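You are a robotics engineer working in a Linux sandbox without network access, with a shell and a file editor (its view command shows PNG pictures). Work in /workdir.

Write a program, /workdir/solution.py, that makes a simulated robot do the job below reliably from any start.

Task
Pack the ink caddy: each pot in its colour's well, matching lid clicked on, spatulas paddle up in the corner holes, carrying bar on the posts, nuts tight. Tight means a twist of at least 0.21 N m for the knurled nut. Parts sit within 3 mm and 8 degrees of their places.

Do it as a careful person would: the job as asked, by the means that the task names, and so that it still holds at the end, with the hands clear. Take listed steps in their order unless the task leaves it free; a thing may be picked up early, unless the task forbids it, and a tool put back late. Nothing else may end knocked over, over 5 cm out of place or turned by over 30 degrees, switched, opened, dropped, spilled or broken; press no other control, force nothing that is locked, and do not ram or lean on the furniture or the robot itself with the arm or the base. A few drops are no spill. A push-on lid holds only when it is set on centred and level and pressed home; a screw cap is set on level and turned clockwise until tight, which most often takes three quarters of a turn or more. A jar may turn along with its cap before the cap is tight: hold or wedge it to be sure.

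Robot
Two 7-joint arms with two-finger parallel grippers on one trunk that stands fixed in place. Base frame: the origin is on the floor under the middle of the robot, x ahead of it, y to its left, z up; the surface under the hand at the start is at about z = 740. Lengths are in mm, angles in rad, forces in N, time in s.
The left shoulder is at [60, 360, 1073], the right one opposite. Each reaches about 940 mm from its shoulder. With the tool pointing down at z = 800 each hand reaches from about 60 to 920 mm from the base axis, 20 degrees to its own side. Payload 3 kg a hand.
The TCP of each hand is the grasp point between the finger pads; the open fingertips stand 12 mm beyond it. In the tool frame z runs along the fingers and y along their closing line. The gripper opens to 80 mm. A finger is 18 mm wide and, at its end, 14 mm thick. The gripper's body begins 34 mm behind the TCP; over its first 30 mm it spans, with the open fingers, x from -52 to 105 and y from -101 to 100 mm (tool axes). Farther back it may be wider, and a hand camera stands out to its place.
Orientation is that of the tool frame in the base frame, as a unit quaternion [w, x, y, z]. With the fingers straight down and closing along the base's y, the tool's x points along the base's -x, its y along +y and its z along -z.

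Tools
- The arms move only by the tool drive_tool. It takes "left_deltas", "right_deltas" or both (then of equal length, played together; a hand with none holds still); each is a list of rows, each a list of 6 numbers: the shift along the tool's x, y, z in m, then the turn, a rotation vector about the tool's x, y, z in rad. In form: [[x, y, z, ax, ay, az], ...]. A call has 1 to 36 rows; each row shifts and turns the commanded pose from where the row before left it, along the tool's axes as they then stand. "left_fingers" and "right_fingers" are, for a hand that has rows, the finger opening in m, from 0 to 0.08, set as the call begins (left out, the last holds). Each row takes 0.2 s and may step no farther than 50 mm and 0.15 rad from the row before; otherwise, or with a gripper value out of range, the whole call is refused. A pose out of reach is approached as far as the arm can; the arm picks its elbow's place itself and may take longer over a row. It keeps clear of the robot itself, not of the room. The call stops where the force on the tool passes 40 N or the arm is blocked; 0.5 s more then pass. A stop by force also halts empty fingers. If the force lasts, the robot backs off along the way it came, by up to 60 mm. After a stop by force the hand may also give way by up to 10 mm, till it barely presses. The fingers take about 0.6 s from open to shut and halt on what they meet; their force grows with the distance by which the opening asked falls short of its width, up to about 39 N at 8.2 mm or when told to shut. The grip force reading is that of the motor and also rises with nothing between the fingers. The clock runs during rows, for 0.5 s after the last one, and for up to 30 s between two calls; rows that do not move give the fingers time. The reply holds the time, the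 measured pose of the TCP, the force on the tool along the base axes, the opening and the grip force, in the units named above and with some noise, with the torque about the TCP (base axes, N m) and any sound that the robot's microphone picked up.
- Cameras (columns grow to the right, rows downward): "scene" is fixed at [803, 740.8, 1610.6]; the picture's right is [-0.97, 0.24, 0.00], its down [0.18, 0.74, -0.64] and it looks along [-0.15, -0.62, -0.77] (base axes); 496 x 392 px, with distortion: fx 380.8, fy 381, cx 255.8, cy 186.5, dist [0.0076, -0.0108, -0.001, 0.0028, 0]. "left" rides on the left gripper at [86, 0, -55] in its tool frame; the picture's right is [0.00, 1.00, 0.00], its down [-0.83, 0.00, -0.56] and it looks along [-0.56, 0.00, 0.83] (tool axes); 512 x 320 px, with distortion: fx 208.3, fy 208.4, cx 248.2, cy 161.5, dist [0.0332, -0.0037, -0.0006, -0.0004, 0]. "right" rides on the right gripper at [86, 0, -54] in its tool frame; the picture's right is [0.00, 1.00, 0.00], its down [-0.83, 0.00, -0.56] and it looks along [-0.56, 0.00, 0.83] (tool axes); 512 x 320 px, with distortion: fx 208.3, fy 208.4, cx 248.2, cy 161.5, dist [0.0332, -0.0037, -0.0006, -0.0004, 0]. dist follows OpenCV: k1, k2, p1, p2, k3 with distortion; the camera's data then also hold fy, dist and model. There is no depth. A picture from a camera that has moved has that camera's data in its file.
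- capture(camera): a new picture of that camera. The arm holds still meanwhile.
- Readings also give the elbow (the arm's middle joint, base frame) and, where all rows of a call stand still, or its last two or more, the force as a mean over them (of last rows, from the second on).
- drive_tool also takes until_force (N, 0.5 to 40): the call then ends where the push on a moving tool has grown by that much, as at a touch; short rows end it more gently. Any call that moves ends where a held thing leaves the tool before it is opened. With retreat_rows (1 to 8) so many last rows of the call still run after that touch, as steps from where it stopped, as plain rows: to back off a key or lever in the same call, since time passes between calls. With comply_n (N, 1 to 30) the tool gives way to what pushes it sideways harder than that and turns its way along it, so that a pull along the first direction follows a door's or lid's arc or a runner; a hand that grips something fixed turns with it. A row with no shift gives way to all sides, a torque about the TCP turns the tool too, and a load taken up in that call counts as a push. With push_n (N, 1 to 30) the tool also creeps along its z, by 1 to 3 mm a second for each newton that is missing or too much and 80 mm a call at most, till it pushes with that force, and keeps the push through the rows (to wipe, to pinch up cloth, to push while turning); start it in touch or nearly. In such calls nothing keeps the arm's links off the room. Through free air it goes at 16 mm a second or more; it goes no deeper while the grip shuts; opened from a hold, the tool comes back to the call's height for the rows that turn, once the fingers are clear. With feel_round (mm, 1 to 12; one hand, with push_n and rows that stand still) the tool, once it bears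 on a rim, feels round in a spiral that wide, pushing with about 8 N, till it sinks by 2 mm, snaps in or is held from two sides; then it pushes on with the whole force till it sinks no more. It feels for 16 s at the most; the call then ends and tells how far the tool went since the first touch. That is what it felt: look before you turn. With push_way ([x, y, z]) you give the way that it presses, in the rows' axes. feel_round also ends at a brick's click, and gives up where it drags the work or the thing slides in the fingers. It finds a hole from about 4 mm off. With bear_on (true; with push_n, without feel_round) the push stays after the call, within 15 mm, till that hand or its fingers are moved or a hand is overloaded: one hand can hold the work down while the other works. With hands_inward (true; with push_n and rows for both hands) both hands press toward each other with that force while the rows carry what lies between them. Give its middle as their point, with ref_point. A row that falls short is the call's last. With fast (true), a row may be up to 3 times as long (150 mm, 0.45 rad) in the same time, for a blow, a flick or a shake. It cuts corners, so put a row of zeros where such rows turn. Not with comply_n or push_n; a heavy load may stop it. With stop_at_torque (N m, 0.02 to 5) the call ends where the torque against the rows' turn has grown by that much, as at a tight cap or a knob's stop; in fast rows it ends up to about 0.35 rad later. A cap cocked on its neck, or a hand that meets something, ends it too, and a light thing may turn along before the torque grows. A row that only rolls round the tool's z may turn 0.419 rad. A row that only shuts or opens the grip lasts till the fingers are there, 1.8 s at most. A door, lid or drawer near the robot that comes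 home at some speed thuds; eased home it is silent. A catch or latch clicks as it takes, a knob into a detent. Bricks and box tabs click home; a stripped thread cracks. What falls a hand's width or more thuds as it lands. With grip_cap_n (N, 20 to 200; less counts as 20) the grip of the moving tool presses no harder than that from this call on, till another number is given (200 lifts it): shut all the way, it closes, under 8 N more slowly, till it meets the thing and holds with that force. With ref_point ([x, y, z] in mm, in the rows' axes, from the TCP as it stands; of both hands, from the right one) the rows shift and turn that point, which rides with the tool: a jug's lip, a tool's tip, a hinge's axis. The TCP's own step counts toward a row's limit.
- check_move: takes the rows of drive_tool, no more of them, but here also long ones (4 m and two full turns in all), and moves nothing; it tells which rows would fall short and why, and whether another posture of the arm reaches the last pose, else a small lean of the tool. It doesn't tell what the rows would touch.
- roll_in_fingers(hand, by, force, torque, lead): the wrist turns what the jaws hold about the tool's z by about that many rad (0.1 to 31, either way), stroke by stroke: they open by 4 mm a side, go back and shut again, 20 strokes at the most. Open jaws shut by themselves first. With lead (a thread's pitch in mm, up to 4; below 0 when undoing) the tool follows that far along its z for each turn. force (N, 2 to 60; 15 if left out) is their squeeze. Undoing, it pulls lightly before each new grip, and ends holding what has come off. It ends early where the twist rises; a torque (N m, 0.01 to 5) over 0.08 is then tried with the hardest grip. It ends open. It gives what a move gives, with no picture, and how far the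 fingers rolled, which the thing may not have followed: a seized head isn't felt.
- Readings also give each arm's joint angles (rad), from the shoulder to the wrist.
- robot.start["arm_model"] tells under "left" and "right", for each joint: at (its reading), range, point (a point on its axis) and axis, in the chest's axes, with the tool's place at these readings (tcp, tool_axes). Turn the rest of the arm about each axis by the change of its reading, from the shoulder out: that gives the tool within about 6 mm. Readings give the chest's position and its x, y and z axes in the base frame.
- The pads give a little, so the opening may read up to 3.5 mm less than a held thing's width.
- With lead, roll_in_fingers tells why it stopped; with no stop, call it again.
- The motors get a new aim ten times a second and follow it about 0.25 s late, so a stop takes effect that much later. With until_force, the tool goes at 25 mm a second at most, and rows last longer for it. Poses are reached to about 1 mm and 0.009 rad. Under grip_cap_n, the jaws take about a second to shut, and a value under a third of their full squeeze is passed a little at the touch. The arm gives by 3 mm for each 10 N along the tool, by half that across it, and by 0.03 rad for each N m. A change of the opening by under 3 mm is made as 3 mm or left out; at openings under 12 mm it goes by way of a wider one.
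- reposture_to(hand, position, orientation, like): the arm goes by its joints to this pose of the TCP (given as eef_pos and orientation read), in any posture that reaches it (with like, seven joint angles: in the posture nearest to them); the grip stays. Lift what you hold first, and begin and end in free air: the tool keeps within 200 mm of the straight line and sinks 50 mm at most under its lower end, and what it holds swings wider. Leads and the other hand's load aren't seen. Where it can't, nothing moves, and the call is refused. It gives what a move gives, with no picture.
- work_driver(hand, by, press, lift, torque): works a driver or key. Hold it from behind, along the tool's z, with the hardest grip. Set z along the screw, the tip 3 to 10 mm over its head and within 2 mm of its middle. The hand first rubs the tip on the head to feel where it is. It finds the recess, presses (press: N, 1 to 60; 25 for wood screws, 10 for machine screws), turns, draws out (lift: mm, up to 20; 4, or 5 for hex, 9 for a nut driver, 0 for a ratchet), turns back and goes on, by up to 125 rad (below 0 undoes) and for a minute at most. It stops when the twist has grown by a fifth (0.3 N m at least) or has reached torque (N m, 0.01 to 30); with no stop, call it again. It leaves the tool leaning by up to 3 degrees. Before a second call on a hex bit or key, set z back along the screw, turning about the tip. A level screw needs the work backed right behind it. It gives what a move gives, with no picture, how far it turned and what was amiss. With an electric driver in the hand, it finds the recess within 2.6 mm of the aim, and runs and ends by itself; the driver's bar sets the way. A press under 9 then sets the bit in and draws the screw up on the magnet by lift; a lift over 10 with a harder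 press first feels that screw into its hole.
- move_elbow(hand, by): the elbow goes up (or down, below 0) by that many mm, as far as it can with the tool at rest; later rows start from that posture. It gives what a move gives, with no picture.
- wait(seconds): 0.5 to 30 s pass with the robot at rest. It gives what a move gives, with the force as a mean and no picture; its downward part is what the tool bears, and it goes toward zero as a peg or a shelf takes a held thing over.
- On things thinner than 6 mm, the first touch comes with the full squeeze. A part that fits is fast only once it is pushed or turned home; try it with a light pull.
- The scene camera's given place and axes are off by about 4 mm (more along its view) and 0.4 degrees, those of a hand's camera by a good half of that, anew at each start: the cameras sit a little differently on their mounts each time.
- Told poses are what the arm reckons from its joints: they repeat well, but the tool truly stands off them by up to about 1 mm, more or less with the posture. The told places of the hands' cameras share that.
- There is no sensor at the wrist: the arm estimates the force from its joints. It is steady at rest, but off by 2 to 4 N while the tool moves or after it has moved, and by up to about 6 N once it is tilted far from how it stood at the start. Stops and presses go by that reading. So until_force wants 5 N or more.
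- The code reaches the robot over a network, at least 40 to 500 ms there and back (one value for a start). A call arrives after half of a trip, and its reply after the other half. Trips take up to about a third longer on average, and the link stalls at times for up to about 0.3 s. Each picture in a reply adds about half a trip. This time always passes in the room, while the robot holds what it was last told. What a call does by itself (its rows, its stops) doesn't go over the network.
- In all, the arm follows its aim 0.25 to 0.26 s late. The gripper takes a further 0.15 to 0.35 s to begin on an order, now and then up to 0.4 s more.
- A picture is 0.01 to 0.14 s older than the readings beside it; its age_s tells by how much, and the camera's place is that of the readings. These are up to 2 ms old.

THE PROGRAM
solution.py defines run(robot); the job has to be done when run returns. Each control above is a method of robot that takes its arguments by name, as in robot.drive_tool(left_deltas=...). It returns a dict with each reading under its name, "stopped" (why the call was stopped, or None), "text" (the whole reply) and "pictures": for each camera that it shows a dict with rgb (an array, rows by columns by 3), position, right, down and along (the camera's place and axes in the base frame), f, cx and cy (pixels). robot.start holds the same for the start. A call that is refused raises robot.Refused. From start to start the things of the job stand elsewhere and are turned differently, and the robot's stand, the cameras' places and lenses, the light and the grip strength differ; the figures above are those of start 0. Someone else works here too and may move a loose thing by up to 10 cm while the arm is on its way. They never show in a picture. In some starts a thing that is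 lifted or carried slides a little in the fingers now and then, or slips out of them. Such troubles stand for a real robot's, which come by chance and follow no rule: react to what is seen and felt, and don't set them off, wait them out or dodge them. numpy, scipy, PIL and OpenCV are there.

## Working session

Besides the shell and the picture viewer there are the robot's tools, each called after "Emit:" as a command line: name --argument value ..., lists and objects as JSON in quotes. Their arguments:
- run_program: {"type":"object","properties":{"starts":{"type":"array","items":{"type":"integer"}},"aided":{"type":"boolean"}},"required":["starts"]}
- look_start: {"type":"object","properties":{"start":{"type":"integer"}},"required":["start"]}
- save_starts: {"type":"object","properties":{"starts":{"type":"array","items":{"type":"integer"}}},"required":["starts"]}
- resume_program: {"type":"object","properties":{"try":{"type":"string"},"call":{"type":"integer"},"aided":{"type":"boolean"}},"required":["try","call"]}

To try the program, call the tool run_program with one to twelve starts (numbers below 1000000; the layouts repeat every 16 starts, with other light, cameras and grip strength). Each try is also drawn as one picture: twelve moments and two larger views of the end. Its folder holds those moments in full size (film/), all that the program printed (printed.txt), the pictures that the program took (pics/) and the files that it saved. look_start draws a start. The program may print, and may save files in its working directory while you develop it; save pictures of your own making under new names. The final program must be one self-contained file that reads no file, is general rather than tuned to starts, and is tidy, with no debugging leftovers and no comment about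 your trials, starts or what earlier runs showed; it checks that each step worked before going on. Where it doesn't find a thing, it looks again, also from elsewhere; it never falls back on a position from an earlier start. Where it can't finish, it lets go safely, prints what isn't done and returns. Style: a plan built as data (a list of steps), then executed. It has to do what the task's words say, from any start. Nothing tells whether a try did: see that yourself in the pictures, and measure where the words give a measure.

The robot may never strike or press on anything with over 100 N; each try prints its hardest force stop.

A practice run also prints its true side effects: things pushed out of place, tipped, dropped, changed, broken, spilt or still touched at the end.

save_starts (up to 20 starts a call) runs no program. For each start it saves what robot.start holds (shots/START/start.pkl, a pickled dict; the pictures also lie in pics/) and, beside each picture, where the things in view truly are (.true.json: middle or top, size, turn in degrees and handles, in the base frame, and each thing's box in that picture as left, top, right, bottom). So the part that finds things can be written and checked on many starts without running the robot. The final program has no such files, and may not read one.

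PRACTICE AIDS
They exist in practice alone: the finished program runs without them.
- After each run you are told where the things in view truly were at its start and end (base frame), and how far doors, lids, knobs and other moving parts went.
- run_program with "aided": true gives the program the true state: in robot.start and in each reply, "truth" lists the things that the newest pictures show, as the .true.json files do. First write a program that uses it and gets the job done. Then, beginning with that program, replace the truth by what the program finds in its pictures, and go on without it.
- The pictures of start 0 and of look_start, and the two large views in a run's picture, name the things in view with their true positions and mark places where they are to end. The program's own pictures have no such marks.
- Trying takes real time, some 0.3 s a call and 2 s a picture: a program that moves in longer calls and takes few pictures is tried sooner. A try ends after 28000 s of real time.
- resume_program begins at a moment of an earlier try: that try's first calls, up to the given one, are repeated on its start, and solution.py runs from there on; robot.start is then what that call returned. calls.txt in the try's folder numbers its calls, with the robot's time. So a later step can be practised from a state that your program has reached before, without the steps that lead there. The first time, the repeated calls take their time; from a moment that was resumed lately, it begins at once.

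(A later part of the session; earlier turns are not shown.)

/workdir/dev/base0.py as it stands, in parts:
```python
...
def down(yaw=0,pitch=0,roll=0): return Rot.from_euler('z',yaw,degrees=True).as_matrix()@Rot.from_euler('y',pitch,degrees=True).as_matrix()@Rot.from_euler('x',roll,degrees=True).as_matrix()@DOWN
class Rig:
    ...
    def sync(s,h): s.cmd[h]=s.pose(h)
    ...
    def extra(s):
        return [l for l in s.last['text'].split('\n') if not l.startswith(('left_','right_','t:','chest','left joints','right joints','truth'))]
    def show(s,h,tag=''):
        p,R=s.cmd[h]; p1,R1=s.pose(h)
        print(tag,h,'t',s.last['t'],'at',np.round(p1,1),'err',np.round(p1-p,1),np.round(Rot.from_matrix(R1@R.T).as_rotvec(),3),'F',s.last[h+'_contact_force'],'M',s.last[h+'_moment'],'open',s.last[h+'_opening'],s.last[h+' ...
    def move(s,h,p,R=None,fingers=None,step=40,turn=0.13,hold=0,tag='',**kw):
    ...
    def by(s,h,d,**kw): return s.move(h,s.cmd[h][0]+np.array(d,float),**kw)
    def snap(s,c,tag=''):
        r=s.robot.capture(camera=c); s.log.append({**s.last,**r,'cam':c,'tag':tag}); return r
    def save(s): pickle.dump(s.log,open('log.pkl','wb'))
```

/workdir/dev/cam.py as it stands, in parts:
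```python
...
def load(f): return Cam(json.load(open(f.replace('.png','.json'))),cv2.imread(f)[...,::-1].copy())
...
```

```bash
cd /workdir; sed -E 's/ M \[[^]]*\]//; s/\] \[[^]]*\] F/] F/; s/stop None//; s/stopped in row ([0-9]+) \((left|right) hand\): the force on the tool changed by as much as was asked; the commanded pose now lies on the row.s line, as far along as the tool got/TOUCH\1/g' runs/005_start6/printed.txt | sed -n '5,52p' | cut -c1-260; cat > dev/tags.py <<'E'
import sys,pickle,cv2,numpy as np
log=pickle.load(open(sys.argv[1],'rb')); sc=float(sys.argv[2]); cols=int(sys.argv[3]); idx=eval(sys.argv[4]); crop=eval(sys.argv[5]) if len(sys.argv)>5 else (0,512,0,320); ims=[]
for i in idx:
    l=log[i]; im=l['pictures'][l['cam']]['rgb'][crop[2]:crop[3],crop[0]:crop[1],::-1]; im=cv2.resize(im,None,fx=sc,fy=sc,interpolation=cv2.INTER_CUBIC)
    cv2.putText(im,f"{i} {l['tag']}",(4,14),0,0.5,(0,255,255),1); ims.append(im)
while len(ims)%cols: ims.append(np.zeros_like(ims[0]))
cv2.imwrite('view/a.png',np.vstack([np.hstack(ims[i:i+cols]) for i in range(0,len(ims),cols)]))
E
python3 dev/tags.py runs/005_start6/log.pkl 1.3 4 "[0,1,3,4,7,8,10,11,12,13,14,16,17,18,24,25]" "(80,420,40,320)"
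```

```text
 left t 12.1 at [621.  235.  793.3] err [0.  0.  0.3] F [-0.4, 0.0, 0.9] open 65.9 0.0  []
grip left t 14.3 at [621.  235.1 793.4] err [0.  0.1 0.4] F [-0.6, 0.2, 0.9] open 48.1 40.3  []
 left t 16.2 at [620.7 235.5 922.9] err [-0.3  0.5 -0.1] F [0.3, 1.0, -0.5] open 48.1 40.1  []
 left t 18.6 at [615.3  10.8 923.1] err [0.1 0.3 0.1] F [-0.3, 1.2, 0.5] open 48.1 39.8  []
 left t 20.2 at [615.   10.5 825.4] err [-0.2  0.  -0.6] F [-0.3, -1.0, 0.6] open 48.1 39.8  []
pot down left t 22.4 at [615.4  10.4 820. ] err [ 0.2 -0.1  0. ] F [-1.4, -0.4, 0.3] open 48.1 40.5  []
pot down left t 24.2 at [615.   10.6 814.1] err [-0.2  0.1  0.1] F [-1.3, -0.5, 1.5] open 48.1 39.3  []
pot down left t 25.9 at [614.9  10.9 808. ] err [-0.3  0.4  0. ] F [0.5, 0.2, -1.0] open 48.1 40.1  []
pot down left t 27.7 at [615.2  10.8 802. ] err [0.  0.3 0. ] F [0.6, -0.7, 1.0] open 48.1 39.9  []
pot down left t 29.2 at [615.6  10.8 799.3] err [0.4 0.3 9.3] F [0.6, -0.1, 1.5] open 48.1 40.3 stop TOUCH4 ["TOUCH4"]
open left t 30.9 at [615.5  10.8 799.3] err [-0.1  0.   0. ] F [0.7, -0.1, 1.3] open 60.1 0.0  []
 left t 32.3 at [614.9  11.4 908.9] err [-0.7  0.6 -0.4] F [0.8, 1.2, 1.5] open 60.1 0.0  []
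 left t 36.6 at [ 399.8  561.  1049.9] err [-0.2  1.  -0.1] F [0.8, -1.4, 0.3] open 60.1 0.1  []
 right t 39.2 at [ 595.  -303.6  921.1] err [0.  0.4 1.1] F [-1.1, -0.5, 0.1] open 80.0 0.0  []
 right t 40.5 at [ 595.1 -303.9  810.7] err [0.1 0.1 0.7] F [-0.9, 1.2, 0.3] open 72.0 0.0  []
 right t 42.5 at [ 595.1 -303.4  767.1] err [0.1 0.6 1.1] F [0.5, 0.2, 0.4] open 72.0 0.1  []
grip right t 45.0 at [ 595.  -303.4  767.2] err [0.  0.6 1.2] F [0.3, 0.2, 0.2] open 52.5 40.0  []
 right t 46.9 at [ 594.2 -303.9  916.8] err [-0.8  0.1  0.8] F [0.6, 1.3, -1.5] open 52.5 39.9  []
 right t 49.7 at [616.2  10.6 917.6] err [ 1.  -0.3  1.6] F [-0.6, 0.1, -0.1] open 52.5 39.9  []
 right t 51.3 at [615.9  10.7 836.2] err [ 0.7 -0.2  1.2] F [-1.0, -0.1, 0.6] open 52.5 39.8  []
lid down right t 53.2 at [616.   10.8 834.1] err [ 0.8 -0.1  2.1] F [-0.2, 0.8, 1.4] open 52.5 39.7  []
lid down right t 54.8 at [616.   10.7 830.8] err [ 0.8 -0.2  1.8] F [-0.2, 0.0, 0.6] open 52.5 40.7  []
lid down right t 56.4 at [616.   10.7 828. ] err [ 0.8 -0.2  2. ] F [0.0, -0.1, 1.6] open 52.5 39.8  []
lid down right t 57.9 at [616.   10.6 824.9] err [ 0.8 -0.3  1.9] F [-0.6, 1.1, 1.6] open 52.5 40.3  []
lid down right t 59.4 at [616.   10.8 822.2] err [ 0.8 -0.1  2.2] F [-1.8, 2.5, 2.2] open 52.5 39.5  []
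lid down right t 61.0 at [615.9  10.8 818.9] err [ 0.7 -0.1  1.9] F [-0.2, 1.2, 0.5] open 52.5 39.8  []
lid down right t 62.6 at [615.8  11.1 815.9] err [0.6 0.2 1.9] F [-0.7, 1.1, 0.3] open 52.5 40.0  []
lid down right t 64.2 at [616.1  11.5 815.5] err [0.9 0.6 4.5] F [-2.1, 0.7, 5.7] open 52.5 39.8  []
lid down right t 65.7 at [616.4  11.4 815.4] err [1.2 0.5 7.4] F [-4.7, 0.4, 11.7] open 52.5 40.1  []
open right t 68.2 at [616.2  11.3 815.7] err [-0.2 -0.1  0.3] F [-0.9, 0.6, -0.4] open 64.5 0.0  []
 right t 69.5 at [615.4   9.5 914.2] err [ 0.2 -1.  -5.8] F [-0.1, 0.9, -1.2] open 64.5 0.0  []
 right t 74.5 at [ 640.2 -389.6  930.9] err [-0.8  0.4  0.9] F [-0.9, 1.9, 0.2] open 40.3 0.0  []
 right t 75.5 at [ 640.7 -389.2  891.6] err [-0.3  0.8  1.6] F [-0.7, 1.3, 0.7] open 40.3 0.0  []
 right t 77.4 at [ 640.3 -389.7  848.8] err [-0.7  0.3  0.8] F [-0.5, 0.8, 0.3] open 40.3 0.0  []
grip right t 79.2 at [ 640.3 -389.8  849. ] err [-0.7  0.2  1. ] F [-0.6, 0.9, 0.6] open 4.0 39.8  []
 right t 81.4 at [ 640.5 -389.4  878.6] err [-0.5  0.6  0.6] F [-0.5, 2.0, -0.6] open 4.0 39.5  []
 right t 82.7 at [ 640.1 -389.1  988.9] err [-0.9  0.9  0.9] F [-1.0, 0.6, -0.6] open 4.0 40.1  []
 right t 85.2 at [ 713.3 -124.7  988.5] err [-0.2  0.4  0.5] F [0.4, -0.2, -1.2] open 4.0 39.8  []
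 right t 86.8 at [ 713.2 -125.2  880.5] err [-0.3 -0.1  0.5] F [0.8, 0.7, -0.5] open 4.0 40.2  []
spat down right t 89.0 at [ 713.2 -125.5  874.6] err [-0.3 -0.4  0.6] F [0.4, 0.6, 0.2] open 4.0 40.1  []
spat down right t 90.8 at [ 713.1 -125.5  868.7] err [-0.4 -0.4  0.7] F [0.3, 1.0, 1.1] open 4.0 40.4  []
spat down right t 92.5 at [ 713.5 -125.4  862.3] err [ 0.  -0.3  0.3] F [-0.4, 1.3, -0.1] open 4.0 40.6  []
spat down right t 94.3 at [ 713.2 -125.1  856.3] err [-0.3  0.   0.3] F [0.5, 0.2, 0.8] open 4.0 39.7  []
spat down right t 95.9 at [ 713.5 -125.   854.9] err [0.  0.1 4.9] F [0.2, 0.2, 0.0] open 4.0 39.9 stop TOUCH4 ["TOUCH4"]
open right t 97.7 at [ 713.4 -125.1  854.8] err [-0.1 -0.1 -0.1] F [0.4, 0.1, 0.0] open 30.0 0.0  []
 right t 98.9 at [ 713.4 -125.2  935. ] err [-0.1 -0.2  0.1] F [0.0, 1.4, -1.7] open 30.0 0.1  []
 right t 102.7 at [ 566.3 -389.9  930.3] err [0.3 0.1 0.3] F [0.6, 0.6, 0.1] open 39.9 0.1  []
 right t 103.6 at [ 565.9 -389.7  890.7] err [-0.1  0.3  0.7] F [0.1, -0.2, 0.7] open 39.9 0.2  []
```

View /workdir/view/a.png

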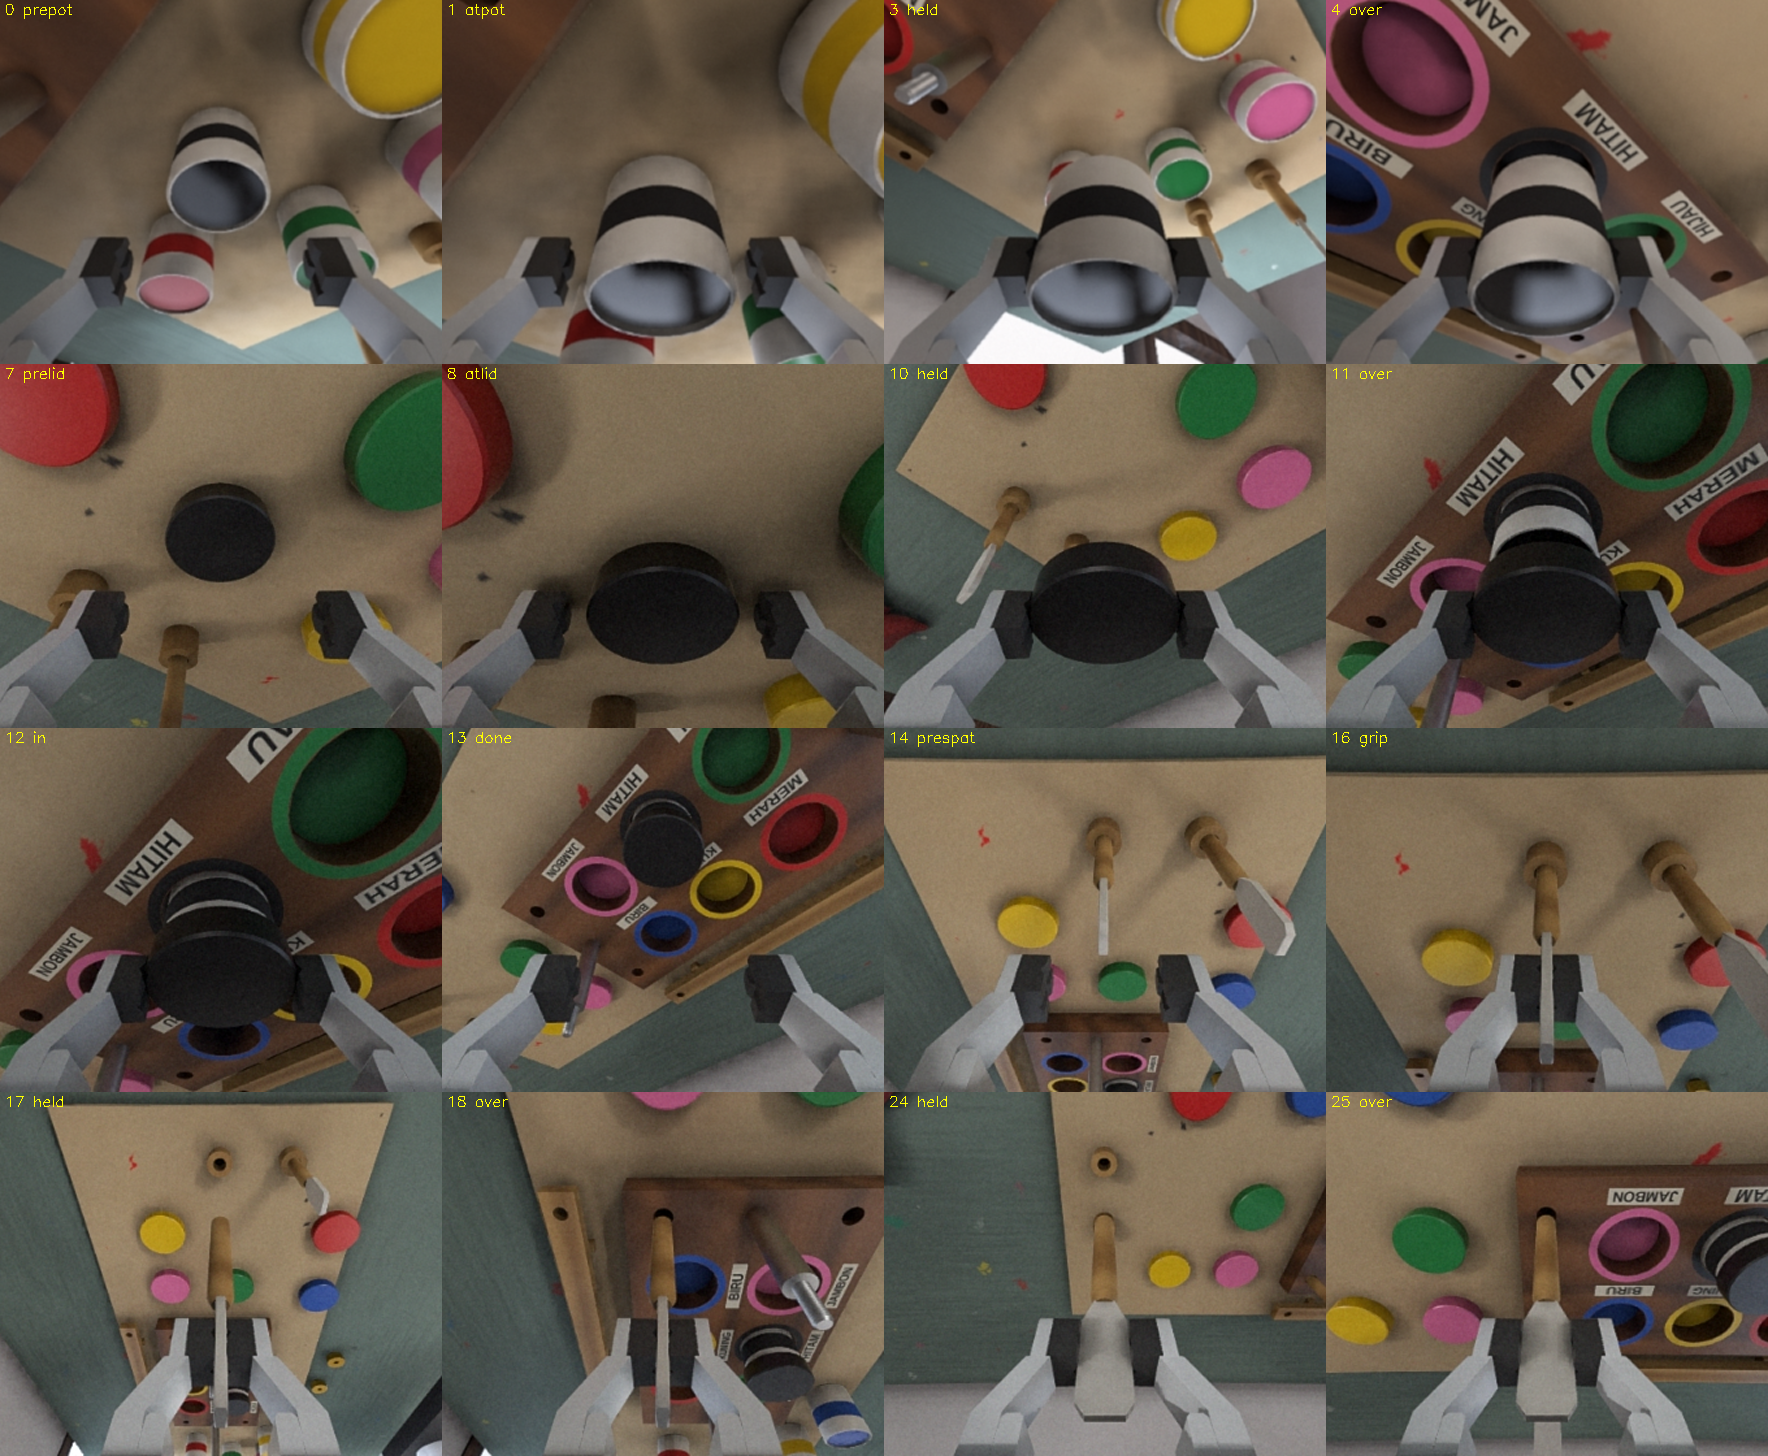

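```bash
cd /workdir; tail -3 runs/005_start6/calls.txt; python3 - <<'E'
s=open('dev/base0.py').read()
s=s.replace("'F',s.last[h+'_contact_force'],'M',s.last[h+'_moment'],'open',s.last[h+'_opening'],s.last[h+'_gripper_force'],'stop',s.last['stopped'],s.extra())","'F',s.last[h+'_contact_force'],'open',s.last[h+'_opening'],s.last[h+'_gripper_force'],[x.replace('; the commanded pose now lies on the row\\'s line, as far along as the tool got','') for x in s.extra()] or '')")
open('dev/base0.py','w').write(s)
E
cat dev/base0.py > solution.py; cat >> solution.py <<'E'
def run(robot):
    g=Rig(robot); cx,cy=651.2,10.5
    h='left'
    g.move(h,[cx-36,cy,920],down(-45),fingers=0); g.move(h,[cx-36,cy,832],hold=1)
    for i in range(9): g.by(h,[0,0,-2.5],step=1.25,hold=2,tag='press'); g.cmd[h]=(np.array([cx-36,cy,832-2.5*(i+1)]),down(-45))
    g.by(h,[0,0,100]); g.snap(h,'pressed')
    R=Rot.from_euler('y',-15,degrees=True).as_matrix()@down(-90,-10)
    a=R[:,2]; P=np.array([783,85,765.5])-5*a
    g.move(h,[700,85,930],R,fingers=44); g.move(h,[P[0],P[1],900]); g.move(h,P-30*a); g.snap(h,'prebar'); g.move(h,P,step=10,until_force=6); g.snap(h,'at'); g.by(h,[0,0,0],fingers=0,tag='grip'); g.snap(h,'grip')
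    g.by(h,[0,0,40],step=20); g.snap(h,'lift'); g.snap('scene'); g.move(h,[P[0]-30,P[1],920]); g.move(h,[P[0]-410,P[1],920]); g.move(h,[P[0]-410,P[1],790]); g.snap(h,'over')
    g.by(h,[0,0,-50],step=3,until_force=6,tag='down'); g.by(h,[0,0,0],fingers=44,tag='open'); g.snap(h,'open'); g.move(h,g.cmd[h][0]-40*a); g.by(h,[0,0,100]); r=g.snap(h,'left')
    b=[t for t in r['truth'] if 'bar' in t['name']][0]; print(b)
    B=np.array(b['centre']); yaw=b['yaw']; u=np.array([-np.cos(np.radians(yaw)),-np.sin(np.radians(yaw)),0]); P=B+65*u; P[2]=754
    g.move(h,P+[0,0,50],down(yaw)); g.snap(h,'pre'); g.move(h,P,step=10,until_force=6); g.by(h,[0,0,0],fingers=0,tag='grip'); g.snap(h,'grip')
    g.move(h,[P[0],P[1],920]); g.snap(h,'held'); g.move(h,[cx,cy+65,920],down(-90)); g.move(h,[cx,cy+65,886],hold=1); g.snap(h,'over'); g.snap('scene')
    for i in range(5): g.by(h,[0,0,-6],step=2,until_force=6,hold=2,tag='bar down')
    g.snap(h,'on'); g.by(h,[0,0,0],fingers=44,tag='open'); g.by(h,[0,0,60]); r=g.snap(h,'done'); print([t for t in r['truth'] if 'bar' in t['name']][0])
    P=np.array([446.4,55.0,754])
    g.move(h,[P[0],P[1],930],down(0),fingers=50); g.move(h,P+[0,0,45]); g.snap(h,'prenut'); g.move(h,P,step=10,until_force=6); g.by(h,[0,0,0],fingers=0,tag='grip'); g.snap(h,'grip')
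    g.move(h,[P[0],P[1],920]); g.snap(h,'held'); g.move(h,[cx,cy+136,920]); g.move(h,[cx,cy+136,888],hold=1); g.snap(h,'over')
    g.by(h,[0,0,-15],step=1.5,until_force=5,tag='nut down'); g.snap(h,'on')
    for i in range(4):
        g.last=robot.roll_in_fingers(hand=h,by=12.5,force=15,torque=0.3,lead=1.25); g.sync(h); g.show(h,'roll'); print(g.last['left_moment'],g.last.keys()); g.snap(h,'rolled')
    g.save()
E
```

```text
95 135.4 s drive_tool
96 137.3 s drive_tool
97 137.6 s capture
```

Emit:
resume_program --try "runs/005_start6" --call 96 --aided true

```text
start 6: the program ran to its end; ended at 390 s after 75 calls; force stops 0; side effects: none; picture: runs/006_start6/film.png
truly, at the start (base frame, mm): red ink pot middle [698.0, 273.0, 777.0], turned 48.0 degrees; yellow ink pot middle [531.0, 235.0, 777.0], turned -90.0 degrees; blue ink pot middle [510.0, 135.0, 777.0], turned 81.0 degrees; green ink pot middle [614.0, 322.0, 777.0], turned -136.0 degrees; black ink pot middle [621.0, 235.0, 777.0], turned -90.0 degrees; pink ink pot middle [531.0, 320.0, 777.0], turned -90.0 degrees; pot spatula middle [566.0, 405.0, 810.0], turned -90.0 degrees; pot spatula middle [641.0, 405.0, 810.0], turned -90.0 degrees; pot spatula middle [566.0, -390.0, 810.0], turned -90.0 degrees; pot spatula middle [641.0, -390.0, 810.0], turned -90.0 degrees; carrying bar middle [783.0, 10.0, 765.0], turned -90.0 degrees; red lid middle [501.0, -303.0, 758.0], turned -120.0 degrees; yellow lid middle [711.0, -303.0, 758.0], turned -90.0 degrees; blue lid middle [500.0, -197.0, 758.0], turned 101.0 degrees; green lid middle [621.0, -215.0, 758.0], turned -90.0 degrees; black lid middle [595.0, -304.0, 758.0], turned 89.0 degrees
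truly, at the end (base frame, mm): red ink pot middle [698.0, 273.0, 777.0], turned 48.0 degrees; yellow ink pot middle [531.0, 235.0, 777.0], turned -90.0 degrees; blue ink pot middle [510.0, 135.0, 777.0], turned 81.0 degrees; green ink pot middle [614.0, 322.0, 777.0], turned -136.0 degrees; black ink pot middle [616.0, 11.0, 783.0], turned -90.0 degrees; pink ink pot middle [531.0, 320.0, 777.0], turned -90.0 degrees; pot spatula middle [566.0, 405.0, 810.0], turned -90.0 degrees; pot spatula middle [641.0, 405.0, 810.0], turned -90.0 degrees; pot spatula middle [590.0, -125.0, 816.0], turned -90.0 degrees; pot spatula middle [714.0, -124.0, 816.0], turned -90.0 degrees; carrying bar middle [650.0, 12.0, 849.0], turned -90.0 degrees; red lid middle [501.0, -303.0, 758.0], turned -120.0 degrees; yellow lid middle [711.0, -303.0, 758.0], turned -90.0 degrees; blue lid middle [500.0, -197.0, 758.0], turned 101.0 degrees; green lid middle [621.0, -215.0, 758.0], turned -90.0 degrees; black lid middle [616.0, 11.0, 806.0], turned 89.0 degrees
3.8] err [0. 0. 0.] [0. 0. 0.] F [-0.5, -0.1, 1.8] open 42.4 0.0 ['fingers rolled: 12.497', 'strokes: 5']
[0.09, 0.04, -0.11] dict_keys(['stopped', 'text', 't', 'left_eef_pos', 'left_orientation', 'left_contact_force', 'left_mean force', 'left_moment', 'left_opening', 'left_gripper_force', 'left_joint angles', 'left_elbow', 'right_eef_pos', 'right_orientation', 'right_contact_force', 'right_mean force', 'right_moment', 'right_opening', 'right_gripper_force', 'right_joint angles', 'right_elbow', 'chest position', 'chest axes', 'fingers rolled', 'strokes', 'truth', 'pictures'])
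roll left t 324.0 at [650.4 146.9 871.5] err [0. 0. 0.] [0. 0. 0.] F [0.7, 0.0, 1.5] open 42.6 0.1 ['fingers rolled: 12.497', 'strokes: 5']
[0.1, 0.21, -0.09] dict_keys(['stopped', 'text', 't', 'left_eef_pos', 'left_orientation', 'left_contact_force', 'left_mean force', 'left_moment', 'left_opening', 'left_gripper_force', 'left_joint angles', 'left_elbow', 'right_eef_pos', 'right_orientation', 'right_contact_force', 'right_mean force', 'right_moment', 'right_opening', 'right_gripper_force', 'right_joint angles', 'right_elbow', 'chest position', 'chest axes', 'fingers rolled', 'strokes', 'truth', 'pictures'])
roll left t 376.4 at [649.6 147.  869.2] err [0. 0. 0.] [0. 0. 0.] F [0.3, 0.6, -0.5] open 42.6 0.0 ['fingers rolled: 12.497', 'strokes: 5']
[-0.04, 0.01, -0.06] dict_keys(['stopped', 'text', 't', 'left_eef_pos', 'left_orientation', 'left_contact_force', 'left_mean force', 'left_moment', 'left_opening', 'left_gripper_force', 'left_joint angles', 'left_elbow', 'right_eef_pos', 'right_orientation', 'right_contact_force', 'right_mean force', 'right_moment', 'right_opening', 'right_gripper_force', 'right_joint angles', 'right_elbow', 'chest position', 'chest axes', 'fingers rolled', 'strokes', 'truth', 'pictures'])
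roll left t 389.9 at [649.6 147.3 869.1] err [0. 0. 0.] [0. 0. 0.] F [-0.4, 1.3, 0.8] open 42.6 0.1 ['fingers rolled: 0.209', 'strokes: 2', 'stopped: the twist at the wrist rose to the torque asked for']
[-0.09, 0.07, -0.03] dict_keys(['stopped', 'text', 't', 'left_eef_pos', 'left_orientation', 'left_contact_force', 'left_mean force', 'left_moment', 'left_opening', 'left_gripper_force', 'left_joint angles', 'left_elbow', 'right_eef_pos', 'right_orientation', 'right_contact_force', 'right_mean force', 'right_moment', 'right_opening', 'right_gripper_force', 'right_joint angles', 'right_elbow', 'chest position', 'chest axes', 'fingers rolled', 'strokes', 'truth', 'pictures'])
```

```bash
cd /workdir; grep -v dict_keys runs/006_start6/printed.txt | sed -E 's/\] \[[^]]*\] F/] F/' | cut -c1-230;  python3 dev/tags.py runs/006_start6/log.pkl 1.0 4 "[0,1,3,4,6,8,10,11,12,14,15,16,18,19,20,24]"
```

```text
 left t 139.7 at [615.   10.4 920.2] err [-0.2 -0.1  0.2] F [0.1, 0.1, 0.1] open 0.0 27.2 
 left t 141.2 at [614.9  10.4 832. ] err [-0.3 -0.1  0. ] F [-0.3, 0.2, 0.8] open 0.0 27.3 
press left t 142.9 at [615.   10.5 829.8] err [-0.2  0.   0.3] F [-0.6, -0.2, 0.8] open 0.0 27.7 
press left t 144.5 at [615.   10.3 827.7] err [-0.2 -0.2  0.7] F [-1.0, 0.4, 0.7] open 0.0 27.2 
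press left t 146.1 at [615.1  10.2 825.9] err [-0.1 -0.3  1.4] F [-0.3, -0.3, 3.4] open 0.0 27.5 
press left t 147.7 at [615.3  10.1 825.8] err [ 0.1 -0.4  3.8] F [-1.7, 0.6, 7.6] open 0.0 27.1 
press left t 149.3 at [615.4   9.9 825.7] err [ 0.2 -0.6  6.2] F [-2.7, 1.5, 11.7] open 0.0 27.1 
press left t 150.8 at [615.4   9.7 825.6] err [ 0.2 -0.8  8.6] F [-3.8, 3.4, 17.1] open 0.0 27.1 
press left t 152.4 at [615.6   9.4 825.3] err [ 0.4 -1.1 10.8] F [-7.0, 3.9, 21.7] open 0.0 28.0 
press left t 154.0 at [614.9   9.5 824.5] err [-0.3 -1.  12.5] F [-7.5, 3.6, 23.2] open 0.0 26.6 ['heard: snap']
press left t 155.6 at [615.    9.2 824.5] err [-0.2 -1.3 15. ] F [-8.6, 4.5, 28.4] open 0.0 27.1 
 left t 156.9 at [614.6   9.9 910.3] err [-0.6 -0.6  0.8] F [1.3, -0.3, -0.3] open 0.0 27.7 
 left t 159.6 at [700.1  85.1 930.7] err [0.1 0.1 0.7] F [-1.3, -0.1, 1.4] open 44.3 0.1 
 left t 160.9 at [781.3  85.7 900.5] err [-0.4 -0.2  0.5] F [-1.0, -0.5, 0.7] open 44.3 0.1 
 left t 162.3 at [773.3  90.1 799.2] err [-0.8 -1.   0.4] F [0.9, -1.4, 0.2] open 44.3 0.0 
 left t 164.8 at [779.8  86.6 778.8] err [-1.9  0.7  8.5] F [1.4, -1.5, 1.4] open 44.1 0.1 ['stopped in row 4 (left hand): the force on the tool changed by as much as was asked']
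grip left t 167.2 at [779.   86.8 779.4] err [-0.8  0.2  0.6] F [0.7, -1.4, 3.3] open 23.3 40.1 
 left t 168.8 at [778.3  87.5 818.5] err [-1.5  0.9 -0.3] F [0.9, -0.6, 0.2] open 23.3 39.9 
 left t 171.1 at [750.4  87.2 919.1] err [-1.3  1.3 -0.9] F [-1.7, -0.2, -0.4] open 23.3 40.0 
 left t 173.9 at [370.   87.5 917.2] err [-1.7  1.6 -2.8] F [0.4, 0.2, 0.9] open 23.3 39.7 
 left t 176.0 at [371.4  86.  786.8] err [-0.3  0.1 -3.2] F [0.0, 1.8, 1.0] open 23.3 40.3 
down left t 179.4 at [371.   86.8 759.9] err [-0.7  0.9 19.9] F [0.3, -2.3, 2.5] open 23.3 40.0 ['stopped in row 11 (left hand): the force on the tool changed by as much as was asked']
open left t 180.8 at [374.1  86.7 762.7] err [ 3.1 -0.1  2.8] F [7.4, -1.8, 8.6] open 43.3 0.1 
 left t 182.4 at [360.5  93.1 797.5] err [-0.3 -0.6 -0.5] F [-0.9, 1.2, 1.6] open 44.3 0.1 
 left t 184.9 at [360.9  93.5 897.3] err [ 0.1 -0.2 -0.7] F [-1.0, -0.9, 0.6] open 44.3 0.1 
{'name': 'carrying bar', 'centre': [374.0, 10.0, 745.0], 'size': [304.0, 24.0, 11.0], 'yaw': -91.0, 'tilt': 0, 'foot_top_z': [740.0, 751.0]}
 left t 186.8 at [375.   74.6 803.6] err [-0.1 -0.4 -0.4] F [0.2, 0.4, 1.7] open 44.3 0.1 
 left t 189.9 at [375.1  74.4 754.3] err [-0.  -0.6  0.3] F [1.2, -1.0, 3.5] open 44.3 0.0 
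grip left t 191.5 at [375.   74.6 754.3] err [-0.1 -0.4  0.3] F [1.2, -0.7, 3.7] open 23.1 39.7 
 left t 193.7 at [375.   74.6 919.8] err [-0.1 -0.4 -0.2] F [1.1, -0.9, 0.5] open 23.1 39.9 
 left t 196.4 at [650.6  74.8 920.3] err [-0.6 -0.7  0.3] F [0.2, -0.5, -0.3] open 23.1 40.2 
 left t 197.5 at [650.7  74.7 886.6] err [-0.5 -0.8  0.6] F [-1.1, 0.9, -0.5] open 23.1 40.3 
bar down left t 200.1 at [651.1  75.2 880.3] err [-0.1 -0.3  0.3] F [0.4, -0.3, 0.9] open 23.1 40.1 
bar down left t 201.9 at [651.   75.1 874.2] err [-0.2 -0.4  0.2] F [1.2, 0.0, 2.0] open 23.1 40.6 
bar down left t 203.7 at [651.   75.1 868.4] err [-0.2 -0.4  0.4] F [0.0, -0.4, 1.6] open 23.1 39.8 
bar down left t 205.4 at [651.4  75.6 862.4] err [0.2 0.1 0.4] F [-0.5, -0.2, -0.5] open 23.1 40.2 
bar down left t 207.2 at [651.2  75.5 858. ] err [0. 0. 2.] F [0.0, 0.2, 4.3] open 23.1 39.7 
open left t 209.0 at [651.5  75.4 856.2] err [ 0.3 -0.1  0.2] F [1.1, -0.8, 2.2] open 44.1 0.1 
 left t 210.1 at [651.   75.5 916.7] err [-0.2  0.   0.7] F [1.1, -0.1, 2.0] open 44.1 0.0 
{'name': 'carrying bar', 'centre': [651.0, 11.0, 849.0], 'size': [304.0, 24.0, 11.0], 'yaw': -90.0, 'tilt': 0, 'foot_top_z': [844.0, 855.0]}
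 left t 213.9 at [446.1  55.  929.9] err [-0.3  0.  -0.1] F [1.3, 0.2, 0.5] open 50.2 0.0 
 left t 215.5 at [445.7  54.4 799.7] err [-0.7 -0.6  0.7] F [-0.4, 1.6, 0.7] open 50.2 0.0 
 left t 218.5 at [446.2  54.6 754.2] err [-0.2 -0.4  0.2] F [0.8, 0.2, 0.9] open 50.2 0.0 
grip left t 220.4 at [446.3  54.6 754.4] err [-0.1 -0.4  0.4] F [0.9, 0.3, 1.0] open 27.3 39.8 
 left t 222.5 at [446.6  54.7 919.9] err [ 0.2 -0.3 -0.1] F [-1.1, -0.8, -0.8] open 27.3 39.7 
 left t 224.9 at [651.4 145.8 919.9] err [ 0.2 -0.7 -0.1] F [-1.3, 1.2, -0.2] open 27.3 40.4 
 left t 226.0 at [651.1 145.8 888.2] err [-0.1 -0.7  0.2] F [0.7, 1.0, 0.7] open 27.3 39.6 
nut down left t 229.0 at [650.9 146.2 877. ] err [-0.3 -0.3  4. ] F [0.1, 2.4, -0.6] open 27.3 40.5 ['stopped in row 9 (left hand): the force on the tool changed by as much as was asked']
roll left t 271.5 at [650.7 146.7 873.8] err [0. 0. 0.] F [-0.5, -0.1, 1.8] open 42.4 0.0 ['fingers rolled: 12.497', 'strokes: 5']
roll left t 324.0 at [650.4 146.9 871.5] err [0. 0. 0.] F [0.7, 0.0, 1.5] open 42.6 0.1 ['fingers rolled: 12.497', 'strokes: 5']
roll left t 376.4 at [649.6 147.  869.2] err [0. 0. 0.] F [0.3, 0.6, -0.5] open 42.6 0.0 ['fingers rolled: 12.497', 'strokes: 5']
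roll left t 389.9 at [649.6 147.3 869.1] err [0. 0. 0.] F [-0.4, 1.3, 0.8] open 42.6 0.1 ['fingers rolled: 0.209', 'strokes: 2', 'stopped: the twist at the wrist rose to the torque asked for']
```

View /workdir/view/a.png

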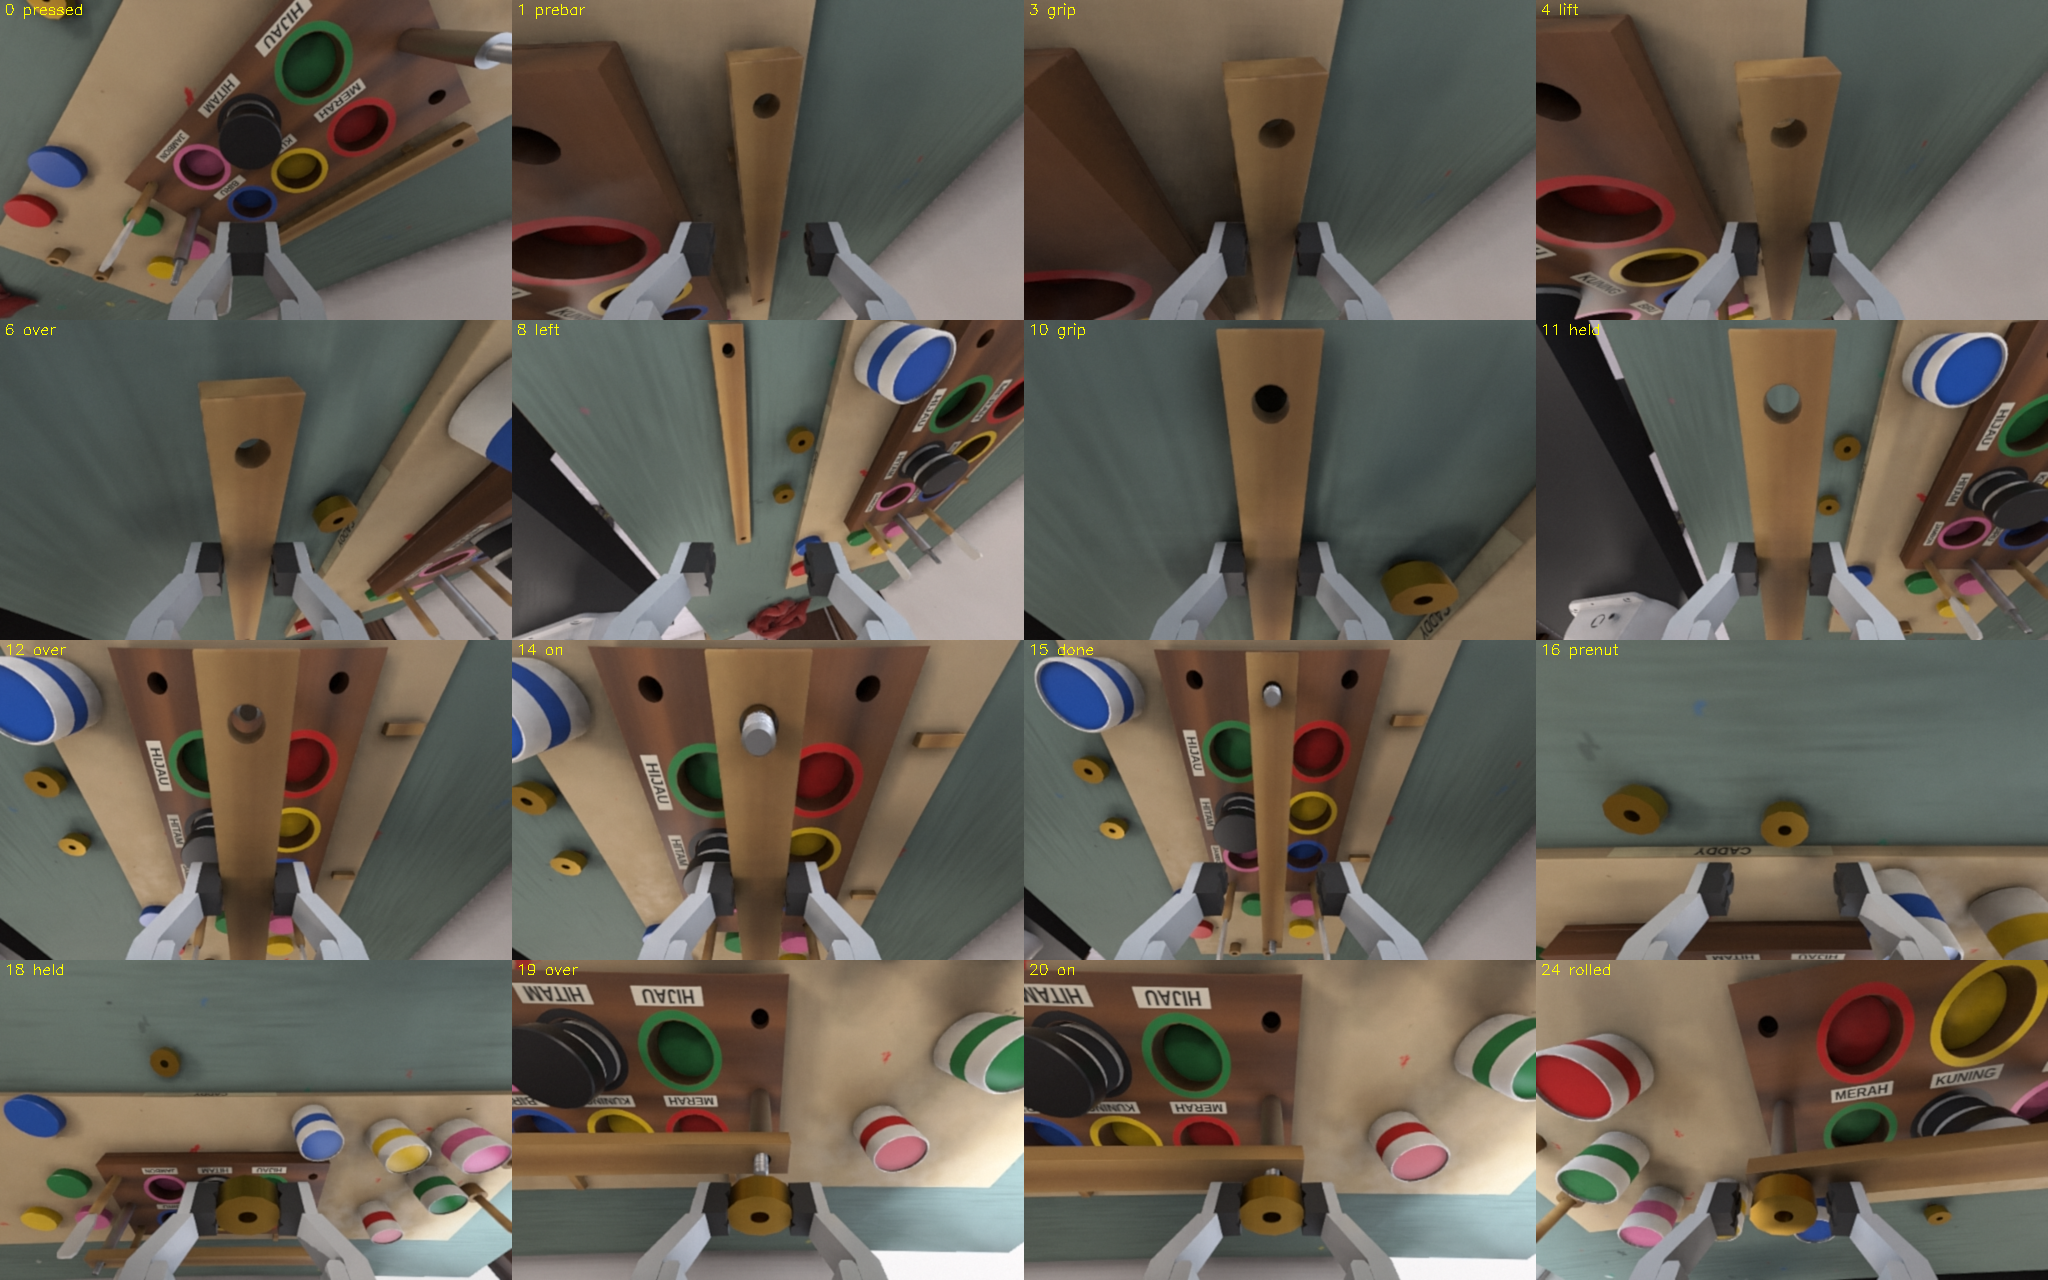

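```bash
cd /workdir; ls -l --time-style=full-iso runs/006_start6/ runs/005_start6 | cut -c25-; tail -4 runs/006_start6/calls.txt; cat dev/base0.py > solution.py; cat >> solution.py <<'E'
def run(robot):
    g=Rig(robot); cx,cy=651.2,10.5; h='left'; t0=time.time()
    def twist(sign,n,step=0.04,**k):
        for i in range(n):
            g.last=robot.drive_tool(left_deltas=[[0,0,0,0,0,sign*step],[0]*6,[0]*6],**k); print('twist',sign*step*(i+1),g.last['left_moment'],round(g.last['left_joint angles'][6],3),g.last['left_opening'],g.extra(),round(time.time()-t0,1))
    g.by(h,[0,0,0],fingers=0,hold=2); print(g.last['left_moment'])
    twist(-1,6,0.02); twist(1,16,0.02)
    g.by(h,[0,0,0],fingers=44,hold=2); print(g.last['left_moment']); g.sync(h)
    for tq in (0.5,0.8):
        g.last=robot.roll_in_fingers(hand=h,by=3,force=30,torque=tq,lead=1.25); g.sync(h); g.show(h,'roll'); print(round(time.time()-t0,1))
    g.snap(h); print(round(time.time()-t0,1))
    g.by(h,[0,0,80]); print(round(time.time()-t0,1))
    g.last=robot.wait(seconds=10); print(round(time.time()-t0,1))
    g.save()
E
```

```text
     1963 1970-01-01 00:00:00.000000000 +0000 calls.txt
     4096 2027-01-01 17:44:19.800387864 +0000 film
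  1258337 1970-01-01 00:00:00.000000000 +0000 film.png
 14367523 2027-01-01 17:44:12.500387556 +0000 log.pkl
     4096 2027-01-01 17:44:12.468532139 +0000 pics
    11305 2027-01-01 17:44:11.688554711 +0000 printed.txt
     5026 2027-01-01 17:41:14.081143087 +0000 solution.py



     3611 1970-01-01 00:00:00.000000000 +0000 calls.txt
     4096 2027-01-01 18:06:11.696443198 +0000 film
  1259980 1970-01-01 00:00:00.000000000 +0000 film.png
 12567814 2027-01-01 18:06:03.060442834 +0000 log.pkl
     4096 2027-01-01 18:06:03.048431758 +0000 pics
     8472 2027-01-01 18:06:02.572442813 +0000 printed.txt
     4811 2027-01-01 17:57:21.456209157 +0000 solution.py
168 376.4 s roll_in_fingers
169 376.7 s capture
170 389.9 s roll_in_fingers
171 390.2 s capture
```

Emit:
resume_program --try "runs/006_start6" --call 170 --aided true

```text
start 6: the program ran to its end; ended at 488 s after 29 calls; force stops 0; side effects: none; picture: runs/007_start6/film.png
truly, at the start (base frame, mm): red ink pot middle [698.0, 273.0, 777.0], turned 48.0 degrees; yellow ink pot middle [531.0, 235.0, 777.0], turned -90.0 degrees; blue ink pot middle [510.0, 135.0, 777.0], turned 81.0 degrees; green ink pot middle [614.0, 322.0, 777.0], turned -136.0 degrees; black ink pot middle [621.0, 235.0, 777.0], turned -90.0 degrees; pink ink pot middle [531.0, 320.0, 777.0], turned -90.0 degrees; pot spatula middle [566.0, 405.0, 810.0], turned -90.0 degrees; pot spatula middle [641.0, 405.0, 810.0], turned -90.0 degrees; pot spatula middle [566.0, -390.0, 810.0], turned -90.0 degrees; pot spatula middle [641.0, -390.0, 810.0], turned -90.0 degrees; carrying bar middle [783.0, 10.0, 765.0], turned -90.0 degrees; red lid middle [501.0, -303.0, 758.0], turned -120.0 degrees; yellow lid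 middle [711.0, -303.0, 758.0], turned -90.0 degrees; blue lid middle [500.0, -197.0, 758.0], turned 101.0 degrees; green lid middle [621.0, -215.0, 758.0], turned -90.0 degrees; black lid middle [595.0, -304.0, 758.0], turned 89.0 degrees
truly, at the end (base frame, mm): red ink pot middle [698.0, 273.0, 777.0], turned 48.0 degrees; yellow ink pot middle [531.0, 235.0, 777.0], turned -90.0 degrees; blue ink pot middle [510.0, 135.0, 777.0], turned 81.0 degrees; green ink pot middle [614.0, 322.0, 777.0], turned -136.0 degrees; black ink pot middle [615.0, 11.0, 783.0], turned -90.0 degrees; pink ink pot middle [531.0, 320.0, 777.0], turned -90.0 degrees; pot spatula middle [566.0, 405.0, 810.0], turned -90.0 degrees; pot spatula middle [641.0, 405.0, 810.0], turned -90.0 degrees; pot spatula middle [589.0, -125.0, 816.0], turned -90.0 degrees; pot spatula middle [714.0, -123.0, 816.0], turned -90.0 degrees; carrying bar middle [650.0, 13.0, 849.0], turned -90.0 degrees; red lid middle [501.0, -303.0, 758.0], turned -120.0 degrees; yellow lid middle [711.0, -303.0, 758.0], turned -90.0 degrees; blue lid middle [500.0, -197.0, 758.0], turned 101.0 degrees; green lid middle [621.0, -215.0, 758.0], turned -90.0 degrees; black lid middle [615.0, 11.0, 806.0], turned 89.0 degrees
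 left t 391.5 at [649.6 147.4 869.1] err [0. 0. 0.] [0. 0. 0.] F [-1.9, 2.0, 2.5] open 27.3 40.0 
[0.13, 0.17, -0.11]
twist -0.02 [-0.23, -0.18, -0.09] -2.597 27.3 [] 6.8
twist -0.04 [-0.24, 0.13, -0.14] -2.576 27.3 [] 11.0
twist -0.06 [-0.14, -0.04, -0.14] -2.559 27.3 [] 15.2
twist -0.08 [0.18, 0.23, -0.11] -2.539 27.3 [] 19.3
twist -0.1 [-0.16, 0.2, -0.09] -2.522 27.3 [] 23.4
twist -0.12 [0.23, 0.16, -0.31] -2.503 27.3 [] 27.4
twist 0.02 [0.11, -0.05, 0.08] -2.513 27.3 [] 31.7
twist 0.04 [0.28, 0.09, -0.01] -2.527 27.3 [] 36.5
twist 0.06 [0.03, 0.12, 0.19] -2.548 27.3 [] 40.4
twist 0.08 [0.09, 0.24, 0.13] -2.567 27.3 [] 44.6
twist 0.1 [0.29, 0.05, 0.16] -2.583 27.3 [] 49.0
twist 0.12 [0.18, 0.0, 0.18] -2.601 27.3 [] 53.9
twist 0.14 [-0.34, 0.21, 0.1] -2.62 27.3 [] 58.4
twist 0.16 [-0.34, 0.15, 0.0] -2.637 27.3 [] 62.4
twist 0.18 [0.1, 0.14, 0.27] -2.653 27.3 [] 66.4
twist 0.2 [0.3, 0.0, 0.24] -2.672 27.3 [] 70.6
twist 0.22 [-0.15, 0.05, 0.16] -2.69 27.3 [] 74.6
twist 0.24 [0.04, -0.01, 0.14] -2.709 27.3 [] 78.7
twist 0.26 [-0.15, 0.0, 0.28] -2.723 27.3 [] 83.0
twist 0.28 [0.38, -0.09, 0.57] -2.745 27.3 [] 87.4
twist 0.3 [-0.12, 0.11, 0.32] -2.759 27.3 [] 91.6
twist 0.32 [-0.09, 0.06, 0.4] -2.779 27.3 [] 95.9
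 left t 423.9 at [649.7 147.5 869.1] err [0.1 0.1 0. ] [ 0.002  0.001 -0.202] F [-1.5, 0.6, 0.5] open 44.3 0.0 
[-0.06, -0.14, -0.16]
roll left t 449.5 at [650.4 147.8 869.4] err [0. 0. 0.] [0. 0. 0.] F [0.2, -0.3, 1.3] open 42.4 0.1 ['fingers rolled: 3.002', 'strokes: 3']
144.1
roll left t 475.4 at [649.7 147.7 869.9] err [0. 0. 0.] [0. 0. 0.] F [0.4, -1.7, 0.3] open 44.1 0.0 ['fingers rolled: 3.002', 'strokes: 3']
187.3
188.3
 left t 477.0 at [649.2 148.4 949.6] err [-0.5  0.7 -0.3] [0. 0. 0.] F [-0.8, -1.0, -0.2] open 44.1 0.1 
189.2
194.9
```

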